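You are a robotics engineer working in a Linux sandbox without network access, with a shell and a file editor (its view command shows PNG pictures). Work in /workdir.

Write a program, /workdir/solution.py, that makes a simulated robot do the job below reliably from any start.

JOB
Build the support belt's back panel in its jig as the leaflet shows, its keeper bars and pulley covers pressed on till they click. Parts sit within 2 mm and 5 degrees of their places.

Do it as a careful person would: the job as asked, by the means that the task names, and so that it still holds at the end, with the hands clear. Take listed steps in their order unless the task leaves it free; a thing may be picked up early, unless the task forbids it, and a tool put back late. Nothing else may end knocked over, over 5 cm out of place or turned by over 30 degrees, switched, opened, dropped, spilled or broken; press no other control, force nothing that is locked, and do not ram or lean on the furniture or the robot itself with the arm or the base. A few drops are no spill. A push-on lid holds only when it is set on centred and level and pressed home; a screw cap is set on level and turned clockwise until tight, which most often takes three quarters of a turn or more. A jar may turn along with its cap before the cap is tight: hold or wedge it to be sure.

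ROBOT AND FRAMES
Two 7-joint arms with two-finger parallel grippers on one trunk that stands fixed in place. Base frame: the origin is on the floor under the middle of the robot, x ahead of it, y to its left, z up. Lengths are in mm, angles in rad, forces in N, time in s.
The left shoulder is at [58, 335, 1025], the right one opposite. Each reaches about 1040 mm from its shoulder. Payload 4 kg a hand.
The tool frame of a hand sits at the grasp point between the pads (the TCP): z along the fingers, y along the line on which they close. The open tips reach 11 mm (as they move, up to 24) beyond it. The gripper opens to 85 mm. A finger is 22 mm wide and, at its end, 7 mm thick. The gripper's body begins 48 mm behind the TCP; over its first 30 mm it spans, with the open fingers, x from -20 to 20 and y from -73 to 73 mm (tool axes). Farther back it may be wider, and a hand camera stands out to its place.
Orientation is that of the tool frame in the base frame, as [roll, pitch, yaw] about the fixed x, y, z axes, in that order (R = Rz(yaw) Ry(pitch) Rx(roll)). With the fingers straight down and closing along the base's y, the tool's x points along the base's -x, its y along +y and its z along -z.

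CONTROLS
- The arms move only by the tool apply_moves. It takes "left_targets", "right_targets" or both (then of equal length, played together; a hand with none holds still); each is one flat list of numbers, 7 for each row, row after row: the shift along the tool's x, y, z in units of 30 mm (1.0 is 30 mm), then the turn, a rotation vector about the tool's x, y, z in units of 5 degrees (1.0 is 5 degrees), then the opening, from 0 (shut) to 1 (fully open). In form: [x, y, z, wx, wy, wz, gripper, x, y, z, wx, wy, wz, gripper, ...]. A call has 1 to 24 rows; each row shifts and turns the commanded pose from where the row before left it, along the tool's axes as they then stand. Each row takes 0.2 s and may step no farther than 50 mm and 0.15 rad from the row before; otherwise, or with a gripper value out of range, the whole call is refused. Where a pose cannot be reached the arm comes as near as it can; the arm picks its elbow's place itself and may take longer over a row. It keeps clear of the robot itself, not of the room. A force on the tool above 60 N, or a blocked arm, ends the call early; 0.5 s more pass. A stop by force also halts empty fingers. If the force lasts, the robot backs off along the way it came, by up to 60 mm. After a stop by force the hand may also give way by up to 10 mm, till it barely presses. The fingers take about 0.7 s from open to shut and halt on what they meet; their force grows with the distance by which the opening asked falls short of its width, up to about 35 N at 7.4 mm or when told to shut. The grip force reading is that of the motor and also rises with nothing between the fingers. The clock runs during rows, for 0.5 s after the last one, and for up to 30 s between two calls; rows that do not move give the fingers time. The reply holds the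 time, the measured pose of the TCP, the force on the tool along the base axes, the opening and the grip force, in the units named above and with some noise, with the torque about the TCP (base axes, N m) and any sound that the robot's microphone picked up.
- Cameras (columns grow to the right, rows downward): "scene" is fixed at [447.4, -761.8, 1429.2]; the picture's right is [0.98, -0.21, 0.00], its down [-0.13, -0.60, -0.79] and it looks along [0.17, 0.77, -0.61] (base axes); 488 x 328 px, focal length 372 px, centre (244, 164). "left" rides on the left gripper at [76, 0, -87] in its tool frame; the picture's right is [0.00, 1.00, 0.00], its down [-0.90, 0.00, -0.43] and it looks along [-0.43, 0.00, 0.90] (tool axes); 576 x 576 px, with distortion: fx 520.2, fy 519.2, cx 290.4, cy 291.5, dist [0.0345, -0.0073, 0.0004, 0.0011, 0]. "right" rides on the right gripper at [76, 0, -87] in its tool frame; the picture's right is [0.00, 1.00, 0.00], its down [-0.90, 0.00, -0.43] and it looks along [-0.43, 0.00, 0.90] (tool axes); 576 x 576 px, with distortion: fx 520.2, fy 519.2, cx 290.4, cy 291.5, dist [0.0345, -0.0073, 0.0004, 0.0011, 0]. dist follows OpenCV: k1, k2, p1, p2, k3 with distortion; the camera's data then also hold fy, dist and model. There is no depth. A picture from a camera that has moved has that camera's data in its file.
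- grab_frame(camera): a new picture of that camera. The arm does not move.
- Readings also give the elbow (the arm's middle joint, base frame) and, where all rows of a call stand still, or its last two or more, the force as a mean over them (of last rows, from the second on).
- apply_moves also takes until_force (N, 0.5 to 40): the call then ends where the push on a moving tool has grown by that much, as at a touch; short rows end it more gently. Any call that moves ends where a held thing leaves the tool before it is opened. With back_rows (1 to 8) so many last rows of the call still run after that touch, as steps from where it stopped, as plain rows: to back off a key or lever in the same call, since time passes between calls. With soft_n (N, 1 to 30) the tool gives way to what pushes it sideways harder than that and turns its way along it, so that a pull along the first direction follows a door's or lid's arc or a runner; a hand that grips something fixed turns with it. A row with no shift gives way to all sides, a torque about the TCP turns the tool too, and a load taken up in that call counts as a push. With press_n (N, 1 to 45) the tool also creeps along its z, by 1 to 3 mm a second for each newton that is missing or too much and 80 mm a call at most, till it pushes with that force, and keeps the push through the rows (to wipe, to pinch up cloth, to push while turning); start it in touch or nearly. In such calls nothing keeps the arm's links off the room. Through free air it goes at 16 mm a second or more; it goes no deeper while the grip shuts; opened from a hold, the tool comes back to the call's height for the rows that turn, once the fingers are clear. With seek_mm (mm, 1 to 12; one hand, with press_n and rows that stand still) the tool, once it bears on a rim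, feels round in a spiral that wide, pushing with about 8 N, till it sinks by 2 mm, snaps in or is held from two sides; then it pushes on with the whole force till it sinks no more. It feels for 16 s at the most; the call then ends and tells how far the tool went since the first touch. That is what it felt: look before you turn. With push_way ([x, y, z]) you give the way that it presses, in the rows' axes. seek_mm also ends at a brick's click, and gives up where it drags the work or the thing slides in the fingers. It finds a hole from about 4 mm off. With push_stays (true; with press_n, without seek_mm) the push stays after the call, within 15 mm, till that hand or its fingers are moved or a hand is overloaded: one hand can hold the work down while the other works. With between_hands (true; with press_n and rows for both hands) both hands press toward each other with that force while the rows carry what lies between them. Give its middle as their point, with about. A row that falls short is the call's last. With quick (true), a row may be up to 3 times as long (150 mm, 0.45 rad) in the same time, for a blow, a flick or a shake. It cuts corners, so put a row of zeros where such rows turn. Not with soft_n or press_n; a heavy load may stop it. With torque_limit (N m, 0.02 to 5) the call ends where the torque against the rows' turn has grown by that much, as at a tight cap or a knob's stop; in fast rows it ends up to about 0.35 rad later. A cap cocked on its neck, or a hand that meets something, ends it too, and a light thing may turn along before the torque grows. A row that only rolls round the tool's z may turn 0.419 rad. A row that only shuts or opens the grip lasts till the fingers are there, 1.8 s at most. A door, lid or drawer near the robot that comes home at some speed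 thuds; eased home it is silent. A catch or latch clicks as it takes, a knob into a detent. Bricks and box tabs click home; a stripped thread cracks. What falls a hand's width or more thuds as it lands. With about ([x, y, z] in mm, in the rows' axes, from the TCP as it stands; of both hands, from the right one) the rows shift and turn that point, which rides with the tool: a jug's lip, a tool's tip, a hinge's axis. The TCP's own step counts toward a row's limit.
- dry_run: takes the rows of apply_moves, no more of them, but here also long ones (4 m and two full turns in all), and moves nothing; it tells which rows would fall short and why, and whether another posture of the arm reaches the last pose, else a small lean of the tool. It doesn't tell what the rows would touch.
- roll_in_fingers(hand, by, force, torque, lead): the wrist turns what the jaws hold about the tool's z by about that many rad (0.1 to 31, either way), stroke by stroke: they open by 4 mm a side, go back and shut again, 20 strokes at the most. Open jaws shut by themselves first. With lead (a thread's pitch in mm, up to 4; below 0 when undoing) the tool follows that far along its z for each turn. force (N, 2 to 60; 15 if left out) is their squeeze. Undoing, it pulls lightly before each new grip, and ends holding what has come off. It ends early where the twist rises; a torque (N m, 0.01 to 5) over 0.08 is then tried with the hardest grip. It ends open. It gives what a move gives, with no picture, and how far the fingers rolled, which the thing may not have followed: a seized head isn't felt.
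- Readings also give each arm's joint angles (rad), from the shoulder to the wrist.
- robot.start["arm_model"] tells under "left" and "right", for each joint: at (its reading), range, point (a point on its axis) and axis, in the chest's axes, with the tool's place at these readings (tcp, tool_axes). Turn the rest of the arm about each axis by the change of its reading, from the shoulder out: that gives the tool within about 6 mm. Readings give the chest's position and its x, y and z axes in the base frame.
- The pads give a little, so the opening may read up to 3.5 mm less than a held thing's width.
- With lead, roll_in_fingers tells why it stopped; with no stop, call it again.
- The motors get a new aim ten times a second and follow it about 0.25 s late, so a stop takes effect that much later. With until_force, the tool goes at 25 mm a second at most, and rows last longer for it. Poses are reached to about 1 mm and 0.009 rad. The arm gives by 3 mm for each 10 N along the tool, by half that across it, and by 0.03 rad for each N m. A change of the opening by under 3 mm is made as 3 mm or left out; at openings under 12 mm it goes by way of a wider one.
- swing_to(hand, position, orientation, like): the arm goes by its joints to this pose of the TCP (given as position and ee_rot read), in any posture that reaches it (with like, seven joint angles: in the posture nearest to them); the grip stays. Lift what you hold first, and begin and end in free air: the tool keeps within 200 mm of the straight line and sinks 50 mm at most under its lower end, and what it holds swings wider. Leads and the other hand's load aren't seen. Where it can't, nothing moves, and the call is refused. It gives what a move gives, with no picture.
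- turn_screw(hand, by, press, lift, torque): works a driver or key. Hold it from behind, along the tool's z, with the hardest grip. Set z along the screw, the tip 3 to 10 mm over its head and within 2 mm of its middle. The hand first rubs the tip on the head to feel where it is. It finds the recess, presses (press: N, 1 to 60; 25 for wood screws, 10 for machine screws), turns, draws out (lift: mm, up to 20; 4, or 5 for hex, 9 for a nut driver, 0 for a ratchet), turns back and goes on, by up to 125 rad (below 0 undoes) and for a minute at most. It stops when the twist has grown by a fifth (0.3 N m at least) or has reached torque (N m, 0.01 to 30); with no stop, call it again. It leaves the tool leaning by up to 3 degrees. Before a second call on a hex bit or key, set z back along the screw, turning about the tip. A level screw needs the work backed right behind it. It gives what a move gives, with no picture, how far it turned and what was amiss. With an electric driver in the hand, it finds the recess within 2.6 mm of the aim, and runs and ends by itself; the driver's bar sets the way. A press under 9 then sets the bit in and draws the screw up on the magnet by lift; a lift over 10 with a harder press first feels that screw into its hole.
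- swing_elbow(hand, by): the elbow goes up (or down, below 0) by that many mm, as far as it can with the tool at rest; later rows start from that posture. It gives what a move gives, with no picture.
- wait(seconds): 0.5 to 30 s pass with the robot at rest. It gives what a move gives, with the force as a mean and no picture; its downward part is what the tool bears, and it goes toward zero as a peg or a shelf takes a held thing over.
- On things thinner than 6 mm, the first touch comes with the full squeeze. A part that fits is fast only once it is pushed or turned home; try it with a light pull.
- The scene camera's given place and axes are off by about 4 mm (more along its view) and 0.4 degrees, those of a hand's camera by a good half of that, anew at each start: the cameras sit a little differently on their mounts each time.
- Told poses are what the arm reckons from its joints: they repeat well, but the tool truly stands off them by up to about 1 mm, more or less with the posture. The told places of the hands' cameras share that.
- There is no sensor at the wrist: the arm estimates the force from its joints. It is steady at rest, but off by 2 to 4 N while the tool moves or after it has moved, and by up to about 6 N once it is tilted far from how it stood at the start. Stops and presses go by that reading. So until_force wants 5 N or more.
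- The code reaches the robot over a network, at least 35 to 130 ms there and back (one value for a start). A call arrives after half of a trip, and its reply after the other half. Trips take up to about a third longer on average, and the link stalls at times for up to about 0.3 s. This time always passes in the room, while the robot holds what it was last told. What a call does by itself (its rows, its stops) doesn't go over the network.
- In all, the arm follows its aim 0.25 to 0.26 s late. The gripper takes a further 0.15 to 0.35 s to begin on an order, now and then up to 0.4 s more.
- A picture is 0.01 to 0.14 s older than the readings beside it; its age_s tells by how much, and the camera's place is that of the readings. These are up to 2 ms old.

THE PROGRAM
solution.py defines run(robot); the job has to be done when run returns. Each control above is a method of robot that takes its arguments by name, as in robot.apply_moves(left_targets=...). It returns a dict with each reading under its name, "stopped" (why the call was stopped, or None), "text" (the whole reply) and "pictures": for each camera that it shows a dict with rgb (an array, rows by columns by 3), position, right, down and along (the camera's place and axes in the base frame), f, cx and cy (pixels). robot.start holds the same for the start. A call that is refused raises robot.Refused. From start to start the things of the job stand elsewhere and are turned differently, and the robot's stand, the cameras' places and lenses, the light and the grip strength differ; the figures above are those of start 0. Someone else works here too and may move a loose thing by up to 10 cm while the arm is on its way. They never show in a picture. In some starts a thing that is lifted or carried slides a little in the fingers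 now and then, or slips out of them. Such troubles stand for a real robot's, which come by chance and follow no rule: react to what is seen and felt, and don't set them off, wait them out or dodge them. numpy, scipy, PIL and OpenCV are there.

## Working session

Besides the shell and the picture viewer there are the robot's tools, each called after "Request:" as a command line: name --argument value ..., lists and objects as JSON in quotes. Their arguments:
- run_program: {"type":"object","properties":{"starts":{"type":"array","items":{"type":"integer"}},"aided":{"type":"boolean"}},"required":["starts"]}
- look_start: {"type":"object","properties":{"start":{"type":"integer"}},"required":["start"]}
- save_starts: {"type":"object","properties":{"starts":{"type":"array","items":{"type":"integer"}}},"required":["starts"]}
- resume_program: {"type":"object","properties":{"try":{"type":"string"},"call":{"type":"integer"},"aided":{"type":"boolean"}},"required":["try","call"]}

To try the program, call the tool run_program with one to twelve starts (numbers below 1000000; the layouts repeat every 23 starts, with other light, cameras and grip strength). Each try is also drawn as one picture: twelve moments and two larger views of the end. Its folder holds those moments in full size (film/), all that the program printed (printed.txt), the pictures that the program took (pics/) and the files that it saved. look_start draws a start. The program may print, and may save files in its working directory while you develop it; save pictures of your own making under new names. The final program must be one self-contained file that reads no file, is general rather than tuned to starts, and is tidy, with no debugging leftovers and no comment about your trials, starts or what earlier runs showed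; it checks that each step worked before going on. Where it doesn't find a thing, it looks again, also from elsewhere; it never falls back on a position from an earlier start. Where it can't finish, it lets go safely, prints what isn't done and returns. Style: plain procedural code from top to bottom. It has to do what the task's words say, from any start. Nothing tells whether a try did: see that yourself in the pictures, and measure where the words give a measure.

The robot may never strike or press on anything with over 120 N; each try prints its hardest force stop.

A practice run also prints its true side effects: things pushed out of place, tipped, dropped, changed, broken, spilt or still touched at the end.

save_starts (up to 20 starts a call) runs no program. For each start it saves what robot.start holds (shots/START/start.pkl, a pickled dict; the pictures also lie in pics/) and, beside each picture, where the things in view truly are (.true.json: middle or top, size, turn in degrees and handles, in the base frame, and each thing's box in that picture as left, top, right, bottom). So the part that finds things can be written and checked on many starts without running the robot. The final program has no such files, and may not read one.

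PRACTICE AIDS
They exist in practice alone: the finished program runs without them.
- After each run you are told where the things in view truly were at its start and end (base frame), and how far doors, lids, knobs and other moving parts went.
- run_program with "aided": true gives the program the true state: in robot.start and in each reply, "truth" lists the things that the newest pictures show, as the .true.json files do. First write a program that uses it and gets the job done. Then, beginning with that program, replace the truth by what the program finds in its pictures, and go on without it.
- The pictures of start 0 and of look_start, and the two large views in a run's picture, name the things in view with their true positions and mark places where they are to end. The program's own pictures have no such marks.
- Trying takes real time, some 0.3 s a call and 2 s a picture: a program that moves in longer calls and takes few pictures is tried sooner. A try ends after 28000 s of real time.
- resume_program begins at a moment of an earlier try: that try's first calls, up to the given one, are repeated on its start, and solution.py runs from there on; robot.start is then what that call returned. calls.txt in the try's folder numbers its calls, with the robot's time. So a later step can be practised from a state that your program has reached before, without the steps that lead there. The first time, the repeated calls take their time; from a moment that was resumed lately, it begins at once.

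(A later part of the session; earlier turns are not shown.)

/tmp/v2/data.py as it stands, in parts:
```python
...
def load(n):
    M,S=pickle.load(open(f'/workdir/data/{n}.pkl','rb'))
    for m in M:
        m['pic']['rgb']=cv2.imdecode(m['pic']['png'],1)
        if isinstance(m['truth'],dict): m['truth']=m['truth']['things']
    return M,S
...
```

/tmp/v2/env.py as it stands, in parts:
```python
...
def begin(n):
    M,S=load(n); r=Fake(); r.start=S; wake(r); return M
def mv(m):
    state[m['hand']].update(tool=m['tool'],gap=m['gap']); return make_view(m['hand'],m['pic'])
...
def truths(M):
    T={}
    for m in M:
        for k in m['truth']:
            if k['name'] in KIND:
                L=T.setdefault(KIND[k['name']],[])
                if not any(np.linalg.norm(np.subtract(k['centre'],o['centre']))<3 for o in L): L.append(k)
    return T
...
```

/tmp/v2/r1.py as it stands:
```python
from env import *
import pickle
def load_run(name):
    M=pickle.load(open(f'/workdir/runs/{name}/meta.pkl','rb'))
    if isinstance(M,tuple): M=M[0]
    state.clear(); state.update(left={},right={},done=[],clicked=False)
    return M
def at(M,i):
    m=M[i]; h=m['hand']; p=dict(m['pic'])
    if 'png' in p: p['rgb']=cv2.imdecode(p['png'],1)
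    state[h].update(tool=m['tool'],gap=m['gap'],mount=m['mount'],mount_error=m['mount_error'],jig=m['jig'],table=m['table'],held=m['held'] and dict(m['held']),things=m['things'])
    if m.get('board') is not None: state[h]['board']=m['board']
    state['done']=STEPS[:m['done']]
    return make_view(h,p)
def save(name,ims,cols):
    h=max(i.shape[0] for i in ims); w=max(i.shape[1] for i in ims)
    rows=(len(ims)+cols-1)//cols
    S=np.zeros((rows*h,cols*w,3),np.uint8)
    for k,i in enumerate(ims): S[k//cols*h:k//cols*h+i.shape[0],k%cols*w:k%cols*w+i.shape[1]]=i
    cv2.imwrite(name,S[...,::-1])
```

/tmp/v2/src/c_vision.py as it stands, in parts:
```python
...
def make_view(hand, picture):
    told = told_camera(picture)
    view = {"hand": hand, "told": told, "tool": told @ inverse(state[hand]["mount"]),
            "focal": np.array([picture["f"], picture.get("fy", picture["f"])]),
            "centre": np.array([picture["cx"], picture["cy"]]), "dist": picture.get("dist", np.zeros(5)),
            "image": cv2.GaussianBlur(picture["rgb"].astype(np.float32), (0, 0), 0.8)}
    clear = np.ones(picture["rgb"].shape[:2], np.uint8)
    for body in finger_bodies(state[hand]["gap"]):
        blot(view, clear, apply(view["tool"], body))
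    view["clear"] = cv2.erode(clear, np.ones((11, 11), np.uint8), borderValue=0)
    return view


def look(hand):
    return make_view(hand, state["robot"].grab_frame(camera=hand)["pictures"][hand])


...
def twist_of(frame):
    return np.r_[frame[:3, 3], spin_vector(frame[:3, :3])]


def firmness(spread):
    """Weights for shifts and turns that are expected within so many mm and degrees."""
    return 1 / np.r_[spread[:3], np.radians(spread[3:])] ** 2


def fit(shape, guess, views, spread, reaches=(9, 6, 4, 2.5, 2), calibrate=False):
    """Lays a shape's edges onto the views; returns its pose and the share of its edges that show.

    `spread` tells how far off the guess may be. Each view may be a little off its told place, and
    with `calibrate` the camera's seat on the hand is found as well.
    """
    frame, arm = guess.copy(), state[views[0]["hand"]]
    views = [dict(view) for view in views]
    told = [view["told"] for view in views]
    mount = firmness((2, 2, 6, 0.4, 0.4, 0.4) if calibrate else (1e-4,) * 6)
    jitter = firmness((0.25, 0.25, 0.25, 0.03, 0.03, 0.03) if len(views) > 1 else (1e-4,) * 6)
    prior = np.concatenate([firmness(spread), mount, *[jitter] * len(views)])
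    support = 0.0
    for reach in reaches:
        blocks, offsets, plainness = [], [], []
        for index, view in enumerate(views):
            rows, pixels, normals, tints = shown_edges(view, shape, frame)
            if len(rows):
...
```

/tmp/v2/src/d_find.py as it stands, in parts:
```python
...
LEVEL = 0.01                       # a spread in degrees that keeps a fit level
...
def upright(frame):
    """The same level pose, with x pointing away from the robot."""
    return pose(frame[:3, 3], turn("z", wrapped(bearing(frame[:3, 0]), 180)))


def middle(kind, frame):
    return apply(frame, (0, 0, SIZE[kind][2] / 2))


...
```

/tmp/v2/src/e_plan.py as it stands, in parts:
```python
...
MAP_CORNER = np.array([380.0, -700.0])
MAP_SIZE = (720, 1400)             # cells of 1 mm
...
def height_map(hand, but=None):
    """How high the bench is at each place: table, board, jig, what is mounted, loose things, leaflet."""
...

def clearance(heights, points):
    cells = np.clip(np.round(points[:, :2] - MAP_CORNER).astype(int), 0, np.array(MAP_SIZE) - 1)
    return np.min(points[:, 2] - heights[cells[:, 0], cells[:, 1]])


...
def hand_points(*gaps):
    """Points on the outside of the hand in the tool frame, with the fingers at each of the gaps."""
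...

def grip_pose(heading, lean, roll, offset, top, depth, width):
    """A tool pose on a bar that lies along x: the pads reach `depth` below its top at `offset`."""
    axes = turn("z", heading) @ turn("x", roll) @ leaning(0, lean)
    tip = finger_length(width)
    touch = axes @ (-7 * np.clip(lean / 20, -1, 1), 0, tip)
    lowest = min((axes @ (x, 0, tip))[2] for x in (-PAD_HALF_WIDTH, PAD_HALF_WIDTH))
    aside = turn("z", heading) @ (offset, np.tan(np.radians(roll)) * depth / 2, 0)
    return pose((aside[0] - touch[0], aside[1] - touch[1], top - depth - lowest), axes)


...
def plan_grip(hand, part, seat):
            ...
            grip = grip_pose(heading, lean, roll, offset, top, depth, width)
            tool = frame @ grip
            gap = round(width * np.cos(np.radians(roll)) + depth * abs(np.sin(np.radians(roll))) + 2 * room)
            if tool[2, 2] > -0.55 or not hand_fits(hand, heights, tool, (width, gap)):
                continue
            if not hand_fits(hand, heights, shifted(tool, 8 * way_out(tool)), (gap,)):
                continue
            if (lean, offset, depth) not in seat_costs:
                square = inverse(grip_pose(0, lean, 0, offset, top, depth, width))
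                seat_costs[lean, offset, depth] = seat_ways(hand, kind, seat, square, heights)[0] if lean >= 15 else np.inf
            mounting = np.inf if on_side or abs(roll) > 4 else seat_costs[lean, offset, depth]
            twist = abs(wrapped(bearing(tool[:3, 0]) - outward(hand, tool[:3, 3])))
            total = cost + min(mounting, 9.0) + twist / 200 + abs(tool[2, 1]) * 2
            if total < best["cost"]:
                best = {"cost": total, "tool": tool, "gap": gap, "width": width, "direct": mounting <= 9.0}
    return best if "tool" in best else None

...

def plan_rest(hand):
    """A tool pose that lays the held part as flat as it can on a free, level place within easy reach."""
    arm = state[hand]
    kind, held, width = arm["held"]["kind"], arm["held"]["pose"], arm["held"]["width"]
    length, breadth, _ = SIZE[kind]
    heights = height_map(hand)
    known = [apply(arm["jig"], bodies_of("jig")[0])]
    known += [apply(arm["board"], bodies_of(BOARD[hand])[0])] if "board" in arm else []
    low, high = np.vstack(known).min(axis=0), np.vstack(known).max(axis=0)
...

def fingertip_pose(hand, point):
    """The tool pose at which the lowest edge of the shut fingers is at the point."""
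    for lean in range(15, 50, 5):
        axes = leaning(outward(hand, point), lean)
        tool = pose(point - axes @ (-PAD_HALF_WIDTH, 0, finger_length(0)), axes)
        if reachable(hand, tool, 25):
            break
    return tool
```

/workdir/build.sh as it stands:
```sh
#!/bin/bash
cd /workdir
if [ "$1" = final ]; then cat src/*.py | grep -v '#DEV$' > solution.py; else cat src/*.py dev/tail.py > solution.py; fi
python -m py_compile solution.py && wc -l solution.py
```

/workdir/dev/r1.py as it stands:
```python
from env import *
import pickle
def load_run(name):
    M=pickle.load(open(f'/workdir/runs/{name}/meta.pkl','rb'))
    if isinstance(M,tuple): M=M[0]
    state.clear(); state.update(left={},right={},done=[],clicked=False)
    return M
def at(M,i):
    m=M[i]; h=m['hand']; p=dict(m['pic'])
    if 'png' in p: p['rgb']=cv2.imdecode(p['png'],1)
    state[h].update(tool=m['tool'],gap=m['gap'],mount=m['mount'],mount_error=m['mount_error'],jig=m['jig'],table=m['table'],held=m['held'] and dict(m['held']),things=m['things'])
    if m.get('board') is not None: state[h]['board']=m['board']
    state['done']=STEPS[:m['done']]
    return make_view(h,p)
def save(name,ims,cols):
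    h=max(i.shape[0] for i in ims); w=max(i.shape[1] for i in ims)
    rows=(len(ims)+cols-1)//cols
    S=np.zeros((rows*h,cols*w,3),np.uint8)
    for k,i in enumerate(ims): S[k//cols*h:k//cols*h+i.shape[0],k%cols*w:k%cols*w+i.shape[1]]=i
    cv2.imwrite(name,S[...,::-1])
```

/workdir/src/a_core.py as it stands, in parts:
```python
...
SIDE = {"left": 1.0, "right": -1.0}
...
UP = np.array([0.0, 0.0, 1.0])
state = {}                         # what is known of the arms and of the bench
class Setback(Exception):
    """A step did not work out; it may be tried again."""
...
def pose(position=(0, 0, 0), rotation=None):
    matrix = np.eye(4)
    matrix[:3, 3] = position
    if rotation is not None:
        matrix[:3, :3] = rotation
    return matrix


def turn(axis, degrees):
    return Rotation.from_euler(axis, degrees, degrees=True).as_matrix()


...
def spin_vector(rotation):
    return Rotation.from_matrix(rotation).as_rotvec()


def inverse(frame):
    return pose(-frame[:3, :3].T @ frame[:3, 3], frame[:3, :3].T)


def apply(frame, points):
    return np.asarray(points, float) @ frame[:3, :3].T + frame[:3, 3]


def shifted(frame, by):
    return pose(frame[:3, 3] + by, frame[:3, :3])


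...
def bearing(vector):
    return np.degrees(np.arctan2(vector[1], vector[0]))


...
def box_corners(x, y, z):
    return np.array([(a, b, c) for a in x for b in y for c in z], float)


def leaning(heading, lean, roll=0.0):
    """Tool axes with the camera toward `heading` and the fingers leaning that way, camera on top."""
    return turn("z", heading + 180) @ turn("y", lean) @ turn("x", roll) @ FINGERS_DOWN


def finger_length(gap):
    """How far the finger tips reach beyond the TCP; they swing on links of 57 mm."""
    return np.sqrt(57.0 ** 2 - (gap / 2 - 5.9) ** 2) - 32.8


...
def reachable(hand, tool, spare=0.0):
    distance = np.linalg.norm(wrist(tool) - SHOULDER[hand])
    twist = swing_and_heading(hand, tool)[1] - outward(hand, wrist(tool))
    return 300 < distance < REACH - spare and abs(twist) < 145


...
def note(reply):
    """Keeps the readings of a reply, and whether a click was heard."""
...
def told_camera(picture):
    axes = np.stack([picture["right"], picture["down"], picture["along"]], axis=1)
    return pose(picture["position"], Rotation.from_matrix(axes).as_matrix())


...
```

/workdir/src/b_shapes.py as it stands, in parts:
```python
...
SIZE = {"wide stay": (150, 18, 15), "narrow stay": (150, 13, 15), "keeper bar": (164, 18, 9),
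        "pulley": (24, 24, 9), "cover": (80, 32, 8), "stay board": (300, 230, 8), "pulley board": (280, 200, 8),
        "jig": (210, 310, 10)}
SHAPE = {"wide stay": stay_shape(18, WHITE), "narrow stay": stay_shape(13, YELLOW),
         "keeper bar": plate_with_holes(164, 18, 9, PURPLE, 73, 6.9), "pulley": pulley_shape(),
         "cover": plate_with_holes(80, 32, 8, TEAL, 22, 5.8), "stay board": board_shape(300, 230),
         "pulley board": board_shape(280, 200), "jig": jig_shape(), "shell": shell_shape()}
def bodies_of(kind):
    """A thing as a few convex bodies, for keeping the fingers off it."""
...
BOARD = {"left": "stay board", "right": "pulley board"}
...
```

View /tmp/a.png

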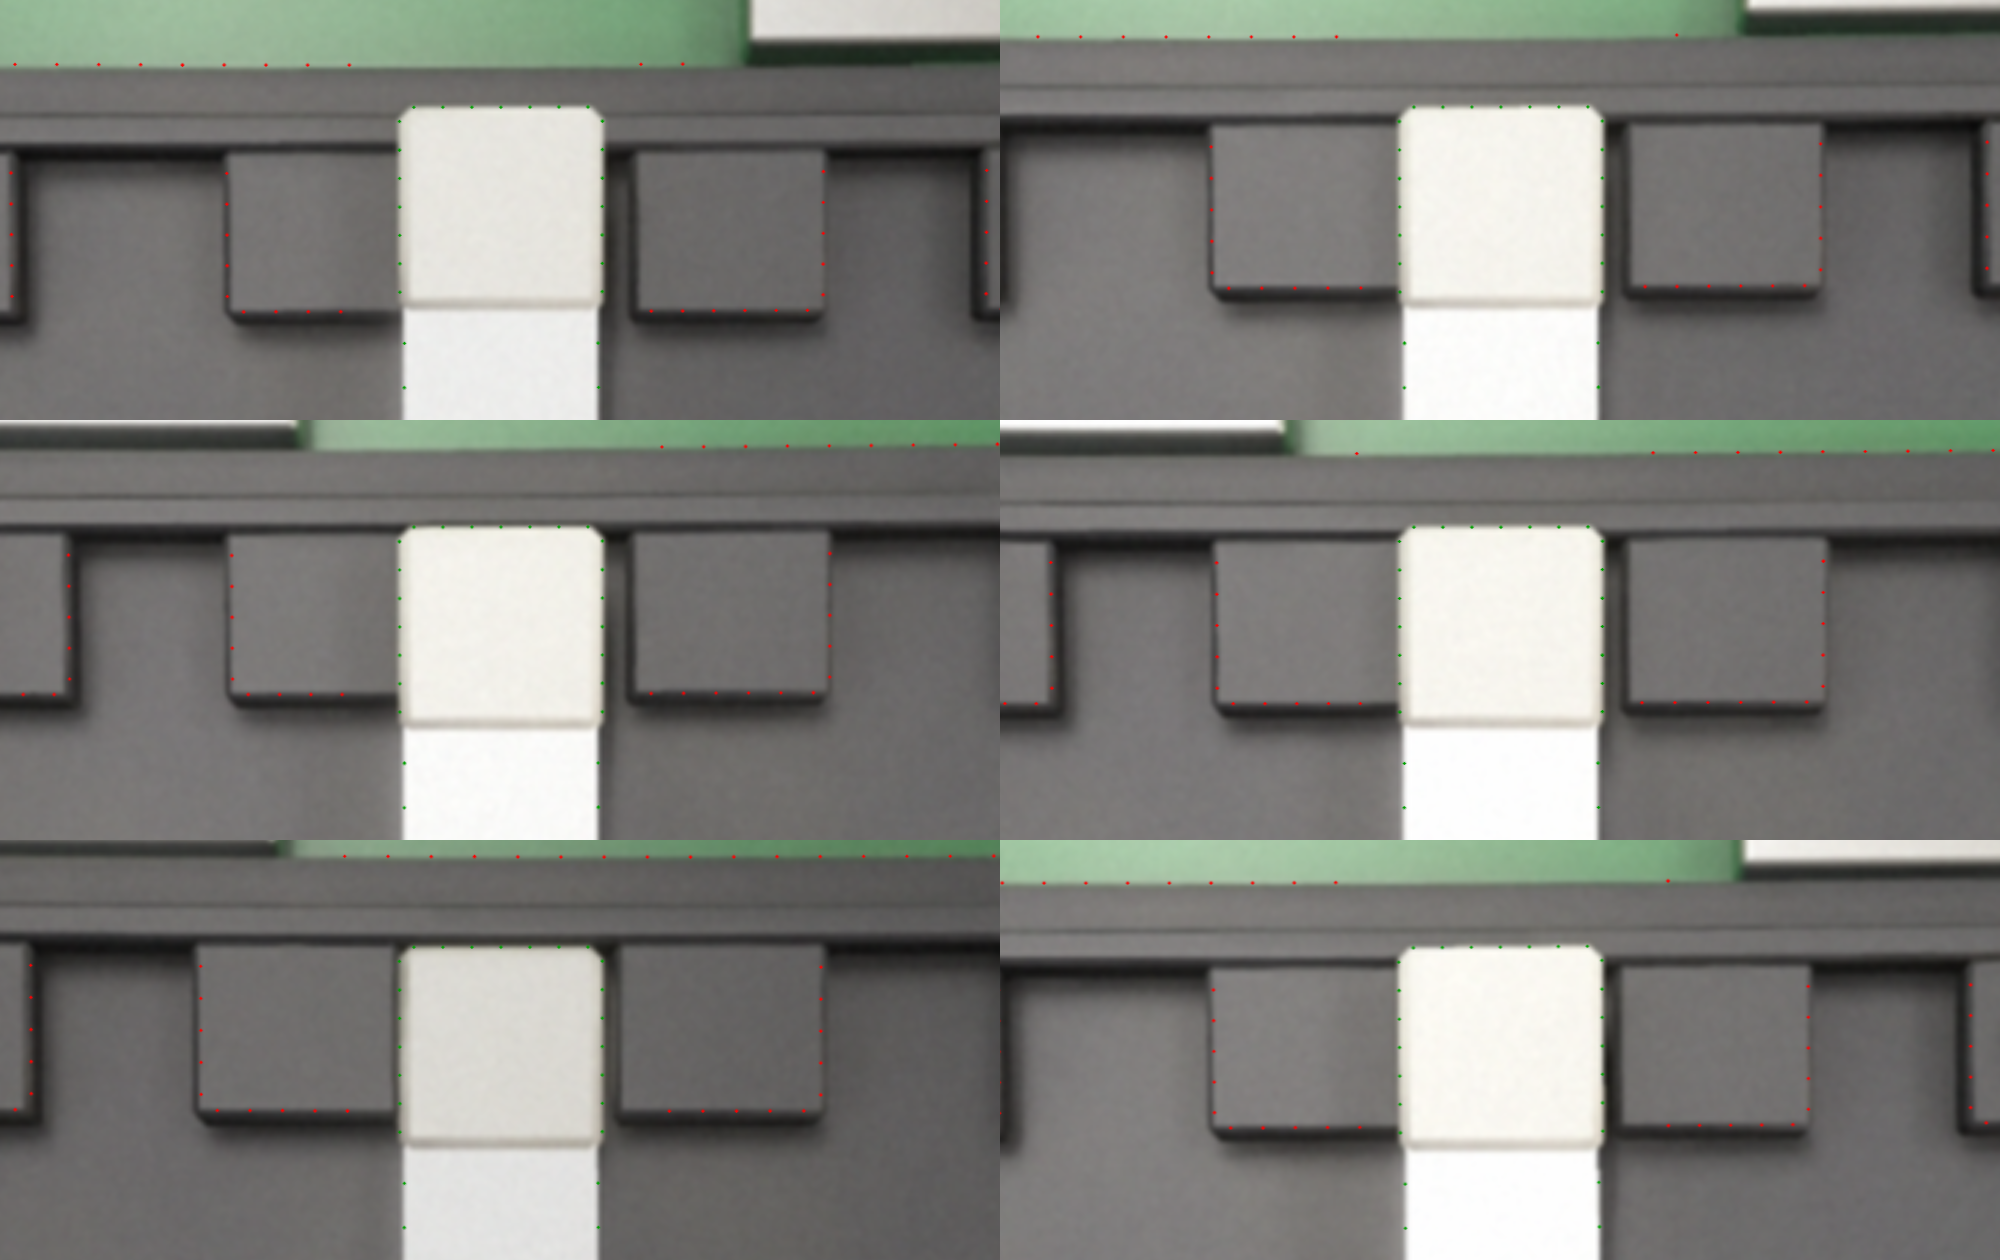

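```bash
cd /workdir && cat > dev/r9.py <<'EOF'
from r1 import *
M=load_run('011_start0')
for i in list(range(0,32))+list(range(196,222)):
    m=M[i]; T=told_camera(m['pic']); mo=inverse(m['tool'])@T
    d=(T@inverse(m['mount']))[:3,3]-m['tool'][:3,3]
    print(i,m['hand'],'tool',m['tool'][:3,3],'hd %.0f'%bearing(m['tool'][:3,0]),'mount',mo[:3,3],'d',d,np.degrees(spin_vector(inverse(m['mount'])[:3,:3]@mo[:3,:3])))
print(M[0]['mount'],M[8]['mount']); print({k:v for k,v in M[8]['pic'].items() if k!='png'})
EOF
cd dev && python r9.py
```

```text
0 right tool [ 691.5  -14.5 1078.6] hd 26 mount [ 74.66   0.52 -87.86] d [-1.18 -1.93 -0.6 ] [-0.09 -0.1  -0.04]
1 right tool [693.2  -9.5 931.3] hd 27 mount [ 74.84   0.34 -88.01] d [-1.04 -1.7  -0.41] [-0.04 -0.09 -0.03]
2 right tool [716.1 -81.9 861. ] hd 82 mount [ 75.29  -0.98 -87.63] d [-0.41 -1.06 -0.62] [-0.04 -0.1  -0.08]
3 right tool [639.  -36.2 865.7] hd 27 mount [ 75.82   0.49 -87.82] d [ 0.05 -1.26 -0.44] [-0.   -0.12 -0.04]
4 right tool [686.8 -28.2 859.6] hd -28 mount [ 75.52   1.19 -87.62] d [-1.72 -1.19 -0.5 ] [-0.07 -0.12 -0.03]
5 right tool [688.1 -46.4 866.3] hd 27 mount [ 74.59   0.32 -87.63] d [-1.21 -1.78 -0.45] [-0.02 -0.11 -0.11]
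6 left tool [ 692.6   14.3 1079.2] hd -27 mount [ 75.49  -1.12 -86.84] d [0.81 1.81 0.57] [-0.09 -0.05 -0.11]
7 left tool [694.4  19.1 944.9] hd -26 mount [ 75.34  -0.99 -86.51] d [0.85 1.7  0.18] [-0.04 -0.05 -0.04]
8 left tool [715.6  90.6 872.7] hd -81 mount [ 74.59  -0.54 -86.61] d [ 1.16  0.94 -0.07] [-0.06  0.03 -0.01]
9 left tool [638.4  45.1 876.5] hd -26 mount [ 74.99  -1.48 -86.74] d [0.68 2.38 0.06] [-0.02 -0.09 -0.05]
10 left tool [687.7  38.4 872.2] hd 29 mount [ 76.21  -0.68 -85.68] d [ 0.29  1.81 -0.12] [-0.05  0.04  0.03]
11 left tool [688.7  55.8 877.9] hd -26 mount [ 75.56  -1.08 -86.58] d [1.2  1.7  0.25] [ 0.01 -0.11 -0.1 ]
12 left tool [ 659.8  311.2 1158.3] hd -0 mount [ 76.    -0.71 -85.96] d [ 0.84  1.59 -0.03] [-0.04 -0.04 -0.04]
13 left tool [581.8 350.1 881.3] hd 2 mount [ 75.86  -0.3  -86.42] d [0.56 1.35 0.3 ] [ 0.01 -0.12 -0.04]
14 left tool [587.2 273.4 881.6] hd -6 mount [ 75.55  -1.27 -86.46] d [0.41 2.09 0.23] [-0.05 -0.04 -0.11]
15 left tool [611.6 310.7 814.6] hd 4 mount [ 75.65  -0.77 -86.18] d [ 0.49  1.74 -0.05] [ 0.05 -0.08 -0.06]
16 left tool [716.4 -13.3 822.5] hd -0 mount [ 75.84  -1.07 -85.91] d [ 0.74  1.93 -0.15] [-0.02 -0.03 -0.04]
17 left tool [721.6 -12.  794.5] hd -0 mount [ 75.71  -0.94 -86.24] d [0.42 1.9  0.09] [-0.06 -0.08 -0.03]
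18 left tool [719.6 -12.8 794.5] hd -1 mount [ 75.83  -0.73 -86.19] d [0.63 1.68 0.07] [-0.02 -0.09 -0.07]
19 left tool [721.7 -12.3 794.5] hd -1 mount [ 75.74  -0.73 -85.99] d [ 0.68  1.71 -0.2 ] [ 0.01 -0.08 -0.  ]
20 left tool [722.1 -12.7 794.3] hd -1 mount [ 75.6   -1.06 -86.6 ] d [0.43 2.   0.28] [ 0.05 -0.07 -0.03]
21 left tool [720.7 -12.5 792.5] hd -1 mount [ 76.06  -1.21 -86.18] d [0.88 2.01 0.05] [-0.01 -0.02 -0.09]
22 left tool [721.3 -11.6 795.2] hd -0 mount [ 75.97  -0.73 -86.25] d [0.66 1.67 0.14] [-0.07 -0.08 -0.06]
23 left tool [722.6 -13.2 794.2] hd -0 mount [ 75.99  -1.04 -86.46] d [0.71 1.88 0.3 ] [-0.02 -0.02 -0.04]
24 left tool [723.4 -13.2 794.1] hd -0 mount [ 75.78  -0.98 -86.35] d [0.6  1.89 0.08] [ 0.01 -0.06 -0.04]
25 left tool [ 550.1    7.3 1157.7] hd -0 mount [ 75.83  -0.92 -86.35] d [0.54 1.73 0.25] [-0.03 -0.01 -0.06]
26 left tool [596.3  24.4 881.7] hd -30 mount [ 75.33  -0.85 -86.45] d [0.95 1.37 0.09] [ 0.03  0.   -0.01]
27 left tool [516.8  26.2 881. ] hd -34 mount [ 75.43  -0.97 -86.78] d [0.91 1.54 0.48] [-0.07 -0.02 -0.09]
28 left tool [582.1  10.5 806.6] hd -90 mount [ 74.56  -0.47 -86.68] d [1.33 0.78 0.02] [-0.04 -0.04 -0.08]
29 left tool [716.6 -13.9 823.3] hd -0 mount [ 75.68  -0.87 -86.46] d [0.37 1.79 0.27] [-0.02 -0.07 -0.05]
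30 left tool [717.  -13.7 794.7] hd -0 mount [ 75.85  -0.85 -86.03] d [ 0.6   1.81 -0.03] [-0.08 -0.09 -0.07]
31 left tool [717.9 -12.7 793.5] hd 0 mount [ 76.    -0.8  -86.34] d [0.69 1.6  0.28] [-0.03  0.   -0.02]
196 left tool [742.9 347.5 883.8] hd 1 mount [ 76.26  -1.06 -86.17] d [0.92 2.03 0.27] [-0.04 -0.08 -0.05]
197 left tool [663.4 342.9 883.4] hd 1 mount [ 75.7   -0.72 -86.14] d [0.43 1.57 0.01] [-0.05 -0.02 -0.05]
198 left tool [732.8 353.9 808.1] hd -87 mount [ 74.49  -0.34 -87.13] d [1.15 1.21 0.21] [-0.06 -0.05 -0.06]
199 left tool [788.8  13.  818.1] hd -93 mount [ 74.52  -0.04 -86.49] d [ 0.88  0.83 -0.24] [-0.11 -0.01 -0.02]
200 left tool [787.6  15.  796.7] hd -93 mount [ 74.8   -0.32 -86.76] d [1.19 0.75 0.17] [-0.11 -0.04 -0.02]
201 left tool [722.5  18.9 894.1] hd -25 mount [ 75.43  -1.42 -86.37] d [1.12 1.93 0.07] [-0.01  0.01  0.01]
202 left tool [801.6  18.2 892.3] hd -23 mount [ 75.45  -0.8  -86.13] d [ 0.88  1.53 -0.1 ] [-0.06 -0.07 -0.01]
203 left tool [ 660.5  311.3 1158.8] hd -0 mount [ 75.95  -0.7  -86.34] d [0.59 1.56 0.31] [-0.06 -0.03 -0.05]
204 left tool [819.2 419.3 882.2] hd 7 mount [ 75.81  -1.35 -86.12] d [0.36 2.23 0.02] [-0.03 -0.02 -0.07]
205 left tool [742.8 393.5 884. ] hd 5 mount [ 76.07  -0.71 -86.11] d [0.64 1.75 0.14] [-0.06 -0.08 -0.02]
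206 left tool [808.4 412.6 809.9] hd -73 mount [ 74.43  -0.61 -86.71] d [1.15 1.33 0.08] [-0.03 -0.06 -0.06]
207 left tool [652.4  10.4 819.6] hd -90 mount [ 74.47  -0.27 -86.69] d [ 1.2   0.83 -0.03] [-0.02 -0.07 -0.07]
208 left tool [651.9  10.  798.4] hd -90 mount [ 74.65  -0.58 -86.61] d [ 1.48  0.65 -0.03] [-0.03 -0.07 -0.1 ]
209 left tool [585.2  22.2 891.4] hd -30 mount [ 75.11  -0.87 -86.34] d [ 0.75  1.59 -0.07] [-0.05 -0.05 -0.06]
210 left tool [664.7  20.5 891.8] hd -27 mount [ 75.3   -1.28 -86.27] d [ 1.07  1.82 -0.07] [-0.01 -0.02 -0.06]
211 right tool [ 690.6   -9.4 1075.4] hd 27 mount [ 75.     0.64 -88.04] d [-0.73 -1.86 -0.33] [ 0.   -0.08  0.02]
212 right tool [ 658.9 -302.  1156.6] hd 0 mount [ 75.18   0.65 -87.56] d [-1.22 -1.55 -0.67] [-0.04  0.01 -0.01]
213 right tool [ 531.1 -158.2  846.3] hd 20 mount [ 74.99   0.61 -87.87] d [-0.99 -1.82 -0.46] [-0.06 -0.07 -0.06]
214 right tool [ 553.1 -229.3  847. ] hd 12 mount [ 74.88   0.44 -87.59] d [-1.24 -1.52 -0.76] [-0.05 -0.05 -0.05]
215 right tool [ 568.8 -184.6  807.8] hd 15 mount [ 75.17   0.58 -87.79] d [-0.91 -1.54 -0.46] [-0.02 -0.09  0.02]
216 right tool [738.7 109.5 816.2] hd 30 mount [ 74.72   0.08 -87.72] d [-1.16 -1.56 -0.69] [-0.09 -0.1  -0.02]
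217 right tool [ 643.7  110.4 1145.7] hd 0 mount [ 75.2    0.83 -87.69] d [-1.23 -1.51 -0.71] [-0.08 -0.12 -0.05]
218 right tool [697.2 126.  846. ] hd 36 mount [ 74.93  -0.   -88.2 ] d [-0.86 -1.57 -0.23] [ 0.01 -0.06 -0.03]
219 right tool [738.   61.2 847.1] hd 30 mount [ 74.79   0.05 -87.93] d [-1.04 -1.55 -0.52] [-0.02 -0.08 -0.09]
220 right tool [737.8 110.9 817.2] hd 31 mount [ 74.83   0.11 -87.92] d [-0.94 -1.48 -0.51] [ 0.02 -0.11 -0.05]
221 right tool [738.  109.9 817.4] hd 30 mount [ 74.93   0.22 -87.84] d [-0.97 -1.67 -0.48] [-0.1  -0.09 -0.06]
[[ -0.    -0.9   -0.43  76.5 ]
 [  1.    -0.     0.    -0.87]
 [ -0.    -0.43   0.9  -87.7 ]
 [  0.     0.     0.     1.  ]] [[ -0.    -0.9   -0.43  75.2 ]
 [  1.    -0.     0.     0.82]
 [ -0.    -0.43   0.9  -86.4 ]
 [  0.     0.     0.     1.  ]]
{'position': array([719.9,  65.8, 984.2]), 'right': array([-0.99, -0.15,  0.  ]), 'down': array([-0.15,  0.99, -0.04]), 'along': array([ 0.01, -0.04, -1.  ]), 'f': 520.2, 'cx': 290.4, 'cy': 291.5, 'fy': 519.2, 'dist': array([ 0.03, -0.01,  0.  ,  0.  ,  0.  ]), 'model': 'radial', 'age_s': 0.122}
```

```bash
cd /workdir/dev && cat t1.py; cat > t10.py <<'EOF'
from r1 import *
CAL=pickle.load(open('cal.pkl','rb'))
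res={0:[],1:[]}
for n in range(46,69):
    M=begin(n)
    for h in SIDE:
        ms=[m for m in M if m['hand']==h]
        A=np.vstack([np.hstack([m['tool'][:3,:3],np.eye(3)]) for m in ms]); b=np.concatenate([m['pic']['position']-m['tool'][:3,3] for m in ms])
        x=np.linalg.lstsq(A,b,rcond=None)[0]; r=(A@x-b).reshape(-1,3)
        x0=(b.reshape(-1,3)-np.array([m['tool'][:3,:3]@[75.6,0,-87] for m in ms]))
        T=np.r_[truths(M)['jig'][0]['centre'][:2],740]; out=[]
        for mode in (0,1):
            V=[mv(m) for m in ms[:6]]
            if mode:
                for v,m in zip(V,ms): v['told']=pose(m['tool'][:3,3]+m['tool'][:3,:3]@[75.6,0,-87],v['told'][:3,:3])
            state[h]['mount_error']=np.eye(4)
            J,s=fit(SHAPE['jig'],CAL[n,h][1],V,(10,10,20,LEVEL,LEVEL,3),(14,10,7,5,4,3,2,2),calibrate=True)
            res[mode].append([*(J[:3,3]-T),s]); out+=[J[:3,3]-T,round(s,2)]
        if n<54: print(n,h[0],'m',x[:3],'o',x[3:],'rms',r.std(0),'|',*out)
for mode in res: print(mode,np.mean(res[mode],0),np.std(res[mode],0))
EOF
python t10.py
```

```text
from env import *
ims=[]
for n in range(46,69):
    M=begin(n); T=truths(M); J=np.array(T['jig'][0]['centre'])
    for h in SIDE:
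        t0=time.process_time()
        v=mv(get(M,h,'first'))
        c=propose(v,SHAPE['jig'],pose((0,0,740)),2)
        t1=time.process_time()
        F,s=fit(SHAPE['jig'],c[0][0],[v],(10,10,20,.01,.01,3))
        V=[v]+[mv(get(M,h,f'jig{i}')) for i in range(5)]
        F2,s2=fit(SHAPE['jig'],F,V,(10,10,20,.01,.01,3),reaches=(14,10,7,5,4,3,2,2),calibrate=True)
        e=twist_of(state[h]['mount_error'])
        print(n,h[0],'%.2f %.2f'%(c[0][1],c[1][1]),c[0][0][:2,3]-J[:2],'%.2f'%s,F2[:3,3]-[*J[:2],740],'%.2f %.2f'%(bearing(F2[:3,0]),s2),e[:3],np.degrees(e[3:]),'%.1f %.1f'%(t1-t0,time.process_time()-t1))
        if n==46: ims+=[draw(V[i],[(SHAPE['jig'],F2)],2,True) for i in (2,)]
sheet(ims,'/tmp/a.png',2)
46 l m [ 75.42   0.05 -86.93] o [ 0.46  0.84 -0.4 ] rms [0.19 0.22 0.22] | [ 0.52  0.29 -1.42] 0.86 [ 0.05 -0.29 -1.15] 0.86
46 r m [ 75.5    0.13 -87.12] o [-0.54 -0.59  0.89] rms [0.22 0.21 0.19] | [-0.7  -0.89  0.26] 0.87 [ 0.03 -0.27 -0.66] 0.87
47 l m [ 75.91  -0.02 -87.19] o [-0.44  0.78 -0.79] rms [0.14 0.15 0.24] | [-0.84 -0.52 -1.31] 0.87 [-0.41 -1.27 -0.48] 0.88
47 r m [ 75.28   0.12 -86.54] o [ 0.02 -0.69  1.42] rms [0.2  0.26 0.24] | [-1.03 -0.74  0.02] 0.9 [-0.88  0.1  -1.27] 0.91
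48 l m [ 75.37   0.25 -86.64] o [ 0.82  0.08 -0.09] rms [0.22 0.19 0.13] | [ 0.66 -0.53 -1.04] 0.79 [-0.17 -0.69 -0.87] 0.79
48 r m [ 75.94  -0.01 -87.16] o [-0.78  0.4   0.42] rms [0.17 0.19 0.15] | [-0.79 -0.8  -0.1 ] 0.86 [ 0.04 -1.31 -0.61] 0.86
49 l m [ 75.84   0.1  -87.24] o [ 0.52  0.79 -0.84] rms [0.16 0.25 0.11] | [ 0.96  0.42 -1.54] 0.9 [ 0.54 -0.48 -0.58] 0.9
49 r m [ 75.45   0.1  -86.95] o [-0.74 -0.33  1.07] rms [0.2  0.2  0.28] | [-1.63 -0.77  0.17] 0.86 [-0.8  -0.31 -0.82] 0.87
50 l m [ 75.78   0.1  -87.27] o [ 0.72 -0.23 -0.75] rms [0.2  0.17 0.22] | [ 0.41 -0.22 -1.93] 0.87 [-0.29 -0.02 -1.13] 0.87
50 r m [ 75.53   0.01 -87.09] o [-0.32  0.62  0.67] rms [0.19 0.28 0.21] | [-1.4   1.38 -0.93] 0.88 [-0.93  0.54 -1.72] 0.88
51 l m [ 75.47  -0.17 -86.7 ] o [-0.05  0.64 -0.2 ] rms [0.25 0.23 0.19] | [-1.07  0.54 -1.94] 0.86 [-0.88 -0.17 -1.62] 0.87
51 r m [ 75.79  -0.01 -87.03] o [-0.4  -1.02  0.72] rms [0.2  0.19 0.15] | [-1.27 -0.83 -0.62] 0.89 [-0.93  0.19 -1.28] 0.89
52 l m [ 75.64  -0.15 -87.79] o [ 0.94  0.16 -1.11] rms [0.25 0.23 0.23] | [ 1.42 -0.91  0.14] 0.91 [ 0.25 -1.16  1.46] 0.91
52 r m [ 75.62  -0.04 -86.72] o [-0.82  0.    0.89] rms [0.2  0.15 0.18] | [-1.02 -0.41  0.07] 0.91 [-0.17 -0.32 -0.82] 0.91
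53 l m [ 75.69   0.03 -86.84] o [ 0.41  0.92 -0.5 ] rms [0.16 0.15 0.15] | [ 0.4  -0.39 -1.69] 0.87 [-0.05 -1.21 -1.22] 0.87
53 r m [ 75.64   0.18 -86.88] o [-1.01 -0.49  1.01] rms [0.14 0.2  0.19] | [-0.74 -0.99  0.53] 0.91 [ 0.26 -0.47 -0.43] 0.91
0 [-0.07 -0.21 -0.74  0.88] [0.97 0.76 0.89 0.03]
1 [-0.1  -0.34 -0.89  0.88] [0.67 0.55 0.66 0.03]
```

```bash
cd /workdir/dev && cat > t10.py <<'EOF'
from r1 import *
CAL=pickle.load(open('cal.pkl','rb'))
res={0:[],1:[],2:[]}
for n in range(46,69):
    M=begin(n)
    for h in SIDE:
        ms=[m for m in M if m['hand']==h]
        T=np.r_[truths(M)['jig'][0]['centre'][:2],740]
        for mode in (1,2):
            V=[mv(m) for m in ms[:6]]
            for v,m in zip(V,ms):
                t=m['tool']@state[h]['mount']
                v['told']=pose(t[:3,3],v['told'][:3,:3]) if mode==1 else t
            state[h]['mount_error']=np.eye(4)
            J,s=fit(SHAPE['jig'],CAL[n,h][1],V,(10,10,20,LEVEL,LEVEL,3),(14,10,7,5,4,3,2,2),calibrate=True)
            e=twist_of(state[h]['mount_error'])
            res[mode].append([*(J[:3,3]-T),s,bearing(upright(J)[:3,0]),*e[:3],*np.degrees(e[3:])])
for mode in (1,2): print(mode,np.mean(res[mode],0),np.std(res[mode],0))
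EOF
python t10.py; grep -n "cal.pkl" *.py
```

```text
1 [-0.1  -0.34 -0.89  0.88 -0.02 -0.01  0.14  0.16  0.07  0.06 -0.02] [0.67 0.55 0.66 0.03 0.11 1.48 1.27 2.7  0.17 0.15 0.13]
2 [-0.07 -0.34 -0.74  0.88 -0.03 -0.    0.1   0.02  0.05  0.06 -0.01] [0.65 0.46 0.71 0.03 0.1  1.51 1.24 2.73 0.17 0.16 0.15]
t10.py:2:CAL=pickle.load(open('cal.pkl','rb'))
t2.py:31:  pickle.dump(CAL,open('cal.pkl','wb'))
t3.py:3:CAL=pickle.load(open('cal.pkl','rb'))
t8.py:2:CAL=pickle.load(open('cal.pkl','rb'))
t9.py:4:CAL=pickle.load(open('cal.pkl','rb'))
```

```bash
cd /workdir && python - <<'EOF'
def sub(p,a,b,n=1):
    s=open(p).read(); assert s.count(a)>=1,(p,a); open(p,'w').write(s.replace(a,b))
sub('src/c_vision.py','''    told = told_camera(picture)
    view = {"hand": hand, "told": told, "tool": told @ inverse(state[hand]["mount"]),
''','''    tool = state[hand]["tool"]
    view = {"hand": hand, "tool": tool, "told": tool @ state[hand]["mount"],
''')
sub('src/c_vision.py','''    return make_view(hand, state["robot"].grab_frame(camera=hand)["pictures"][hand])
''','''    reply = state["robot"].grab_frame(camera=hand)
    note(reply)
    return make_view(hand, reply["pictures"][hand])
''')
sub('src/c_vision.py','firmness((2, 2, 6, 0.4, 0.4, 0.4)','firmness((2.5, 2.5, 6, 0.4, 0.4, 0.4)')
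sub('src/e_plan.py','''def grip_pose(heading, lean, roll, offset, top, depth, width):
    """A tool pose on a bar that lies along x: the pads reach `depth` below its top at `offset`."""
    axes = turn("z", heading) @ turn("x", roll) @ leaning(0, lean)
    tip = finger_length(width)
    touch = axes @ (-7 * np.clip(lean / 20, -1, 1), 0, tip)
''','''def grip_pose(kind, heading, lean, roll, offset, top, depth, width):
    """A tool pose on a part that lies along x: the pads reach `depth` below its top at `offset`.

    A bar is taken with the pads' low corners; a round pulley needs their middle.
    """
    axes = turn("z", heading) @ turn("x", roll) @ leaning(0, lean)
    tip = finger_length(width)
    touch = axes @ ((-2.5 if kind == "pulley" else -7) * np.clip(lean / 20, -1, 1), 0, tip)
''')
sub('src/e_plan.py','grip_pose(heading, lean','grip_pose(kind, heading, lean')
sub('src/e_plan.py','grip_pose(0, lean','grip_pose(kind, 0, lean')
s=open('src/e_plan.py').read()
a=s.index('def plan_rest(hand):'); b=s.index('def fingertip_pose')
s=s[:a]+'''def free_places(hand, kind, heights):
    """Level places on the hand's side, among the jig and the board, with room for a part and the fingers."""
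    arm = state[hand]
    length, width, _ = SIZE[kind]
    known = [apply(arm["jig"], bodies_of("jig")[0])]
    known += [apply(arm["board"], bodies_of(BOARD[hand])[0])] if "board" in arm else []
    low, high = np.vstack(known).min(axis=0)[:2], np.vstack(known).max(axis=0)[:2]
    spots = np.array(list(itertools.product(np.arange(low[0], arm["jig"][0, 3], 8), np.arange(low[1], high[1], 8))))
    spots = spots[SIDE[hand] * (spots[:, 1] - arm["jig"][1, 3]) > 0]
    around = box_corners(np.linspace(-length / 2 - 4, length / 2 + 4, 24), np.linspace(-width / 2 - 14, width / 2 + 14, 9), (0,))
    places = []
    for heading in range(0, 180, 30):
        points = spots[:, None] + (around @ turn("z", heading).T)[:, :2]
        levels = heights_at(heights, points)
        free = np.all((points > low) & (points < high), axis=(1, 2)) & (np.ptp(levels, axis=1) < 0.5) & (levels[:, 0] < arm["table"] + 9)
        places += [pose((*spot, level), turn("z", heading)) for spot, level in zip(spots[free], levels[free, 0])]
    return places


def plan_rest(hand):
    """A tool pose that lays the held part as flat as it can on a free, level place within easy reach."""
    arm = state[hand]
    kind, held, width = arm["held"]["kind"], arm["held"]["pose"], arm["held"]["width"]
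    heights = height_map(hand)
    corners = np.vstack(bodies_of(kind))
    here = (arm["tool"] @ held)[:2, 3]
    places = sorted(free_places(hand, kind, heights), key=lambda place: np.linalg.norm(place[:2, 3] - here) + abs(place[0, 3] - 630))
    for most, slant in itertools.product((2, 9), (0, 10, 20, 30, 36, 42)):
        for place, flip, sign in itertools.product(places[::len(places) // 150 + 1], (0, 180), (1, -1) if slant else (1,)):
            frame = place @ pose(rotation=turn("z", flip) @ turn("x", sign * slant))
            tool = shifted(frame @ inverse(held), (place[2, 3] + 0.8 - apply(frame, corners)[:, 2].min()) * UP)
            if tool[2, 2] < -0.55 and reachable(hand, tool, 20):
                drop = max(1.0 - clearance(heights, apply(tool, hand_points(width, width + 10))), 0)
                if drop < most + slant / 8:
                    return shifted(tool, drop * UP)
    raise Setback(f"there is no free place to lay a {kind} down")


'''+s[b:]
s=s.replace('''def clearance(heights, points):
    cells = np.clip(np.round(points[:, :2] - MAP_CORNER).astype(int), 0, np.array(MAP_SIZE) - 1)
    return np.min(points[:, 2] - heights[cells[:, 0], cells[:, 1]])
''','''def heights_at(heights, points):
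    cells = np.clip(np.round(points[..., :2] - MAP_CORNER).astype(int), 0, np.array(MAP_SIZE) - 1)
    return heights[cells[..., 0], cells[..., 1]]


def clearance(heights, points):
    return np.min(points[:, 2] - heights_at(heights, points))
''')
open('src/e_plan.py','w').write(s)
EOF
sed -n 22,33p dev/t2.py; cd dev; python t2.py >/tmp/t2.txt; head -20 /tmp/t2.txt; cd ..; ./build.sh
```

```text
  for n in range(46,69):
    M=begin(n); T=truths(M); J=np.array(T['jig'][0]['centre'])
    for h in SIDE:
        V=[mv(get(M,h,'first'))]+[mv(get(M,h,f'jig{i}')) for i in range(5)]
        F,s=fit(SHAPE['jig'],pose((*J[:2],740)),V,(10,10,20,.01,.01,3),reaches=(14,10,7,5,4,3,2,2),calibrate=True)
        CAL[n,h]=(state[h]['mount_error'],F,s)
        for v in V[1:]:
            G,s=fit(SHAPE['jig'],F,[v],(1,1,1,.1,.1,.3),reaches=(3,2))
            rows+=offsets_by_row(v,SHAPE['jig'],G)
  pickle.dump(CAL,open('cal.pkl','wb'))
  for h in SIDE:
    z=np.array([[v[1][2,3]-740,v[0][2,3],v[2]] for k,v in CAL.items() if k[1]==h]); print(h,z.mean(0),z.std(0))
left [-0.65 -1.02  0.87] [0.7  2.76 0.03]
right [-0.82  1.05  0.88] [0.71 2.26 0.02]
('d', 56, 0, np.float64(13.7), 0) n 1703 out 0.01 up 0.08 mad 0.15 plain 0.95
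('d', 64, 0, np.float64(13.7), 0) n 1812 out 0.02 up 0.01 mad 0.14 plain 0.95
('d', 72, 0, np.float64(13.7), 0) n 1769 out -0.02 up -0.01 mad 0.17 plain 0.93
('d', 80, 0, np.float64(13.7), 0) n 1746 out -0.07 up -0.00 mad 0.18 plain 0.93
('x', np.float64(29.7), 1, np.float64(16.0), 0) n 1426 out -0.10 up 0.21 mad 0.18 plain 0.99
('x', np.float64(60.7), -1, np.float64(18.1), 0) n 13260 out 0.04 up -0.13 mad 0.19 plain 0.93
('x', np.float64(85.3), 1, np.float64(13.4), 0) n 7597 out 0.06 up -0.04 mad 0.20 plain 0.96
('x', np.float64(86.0), -1, np.float64(16.2), 0) n 7025 out -0.04 up 0.04 mad 0.33 plain 0.99
('x', np.float64(97.7), 1, np.float64(16.2), 0) n 6413 out -0.04 up 0.18 mad 0.21 plain 0.98
('x', np.float64(105.0), 1, np.float64(9.3), 0) n 13176 out -0.06 up 0.03 mad 0.08 plain 0.97
('y', np.float64(9.0), 1, np.float64(18.1), 0) n 4489 out -0.13 up 0.35 mad 0.26 plain 0.91
('y', np.float64(29.0), -1, np.float64(18.1), 0) n 4375 out -0.10 up -0.13 mad 0.25 plain 0.93
('y', np.float64(40.3), -1, np.float64(16.2), 0) n 2323 out -0.07 up -0.45 mad 0.35 plain 0.99
('y', np.float64(46.5), 1, np.float64(18.1), 0) n 4348 out -0.11 up 0.81 mad 0.23 plain 0.87
('y', np.float64(61.6), -1, np.float64(18.1), 0) n 4002 out -0.15 up -0.35 mad 0.21 plain 0.94
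('y', np.float64(79.8), 1, np.float64(16.2), 0) n 1702 out -0.20 up 0.50 mad 0.26 plain 0.99
('y', np.float64(81.6), 1, np.float64(18.1), 0) n 3373 out -0.13 up 0.34 mad 0.21 plain 0.66
('y', np.float64(128.7), 1, np.float64(14.4), 0) n 3046 out -0.01 up 0.04 mad 0.10 plain 0.96
1344 solution.py
```

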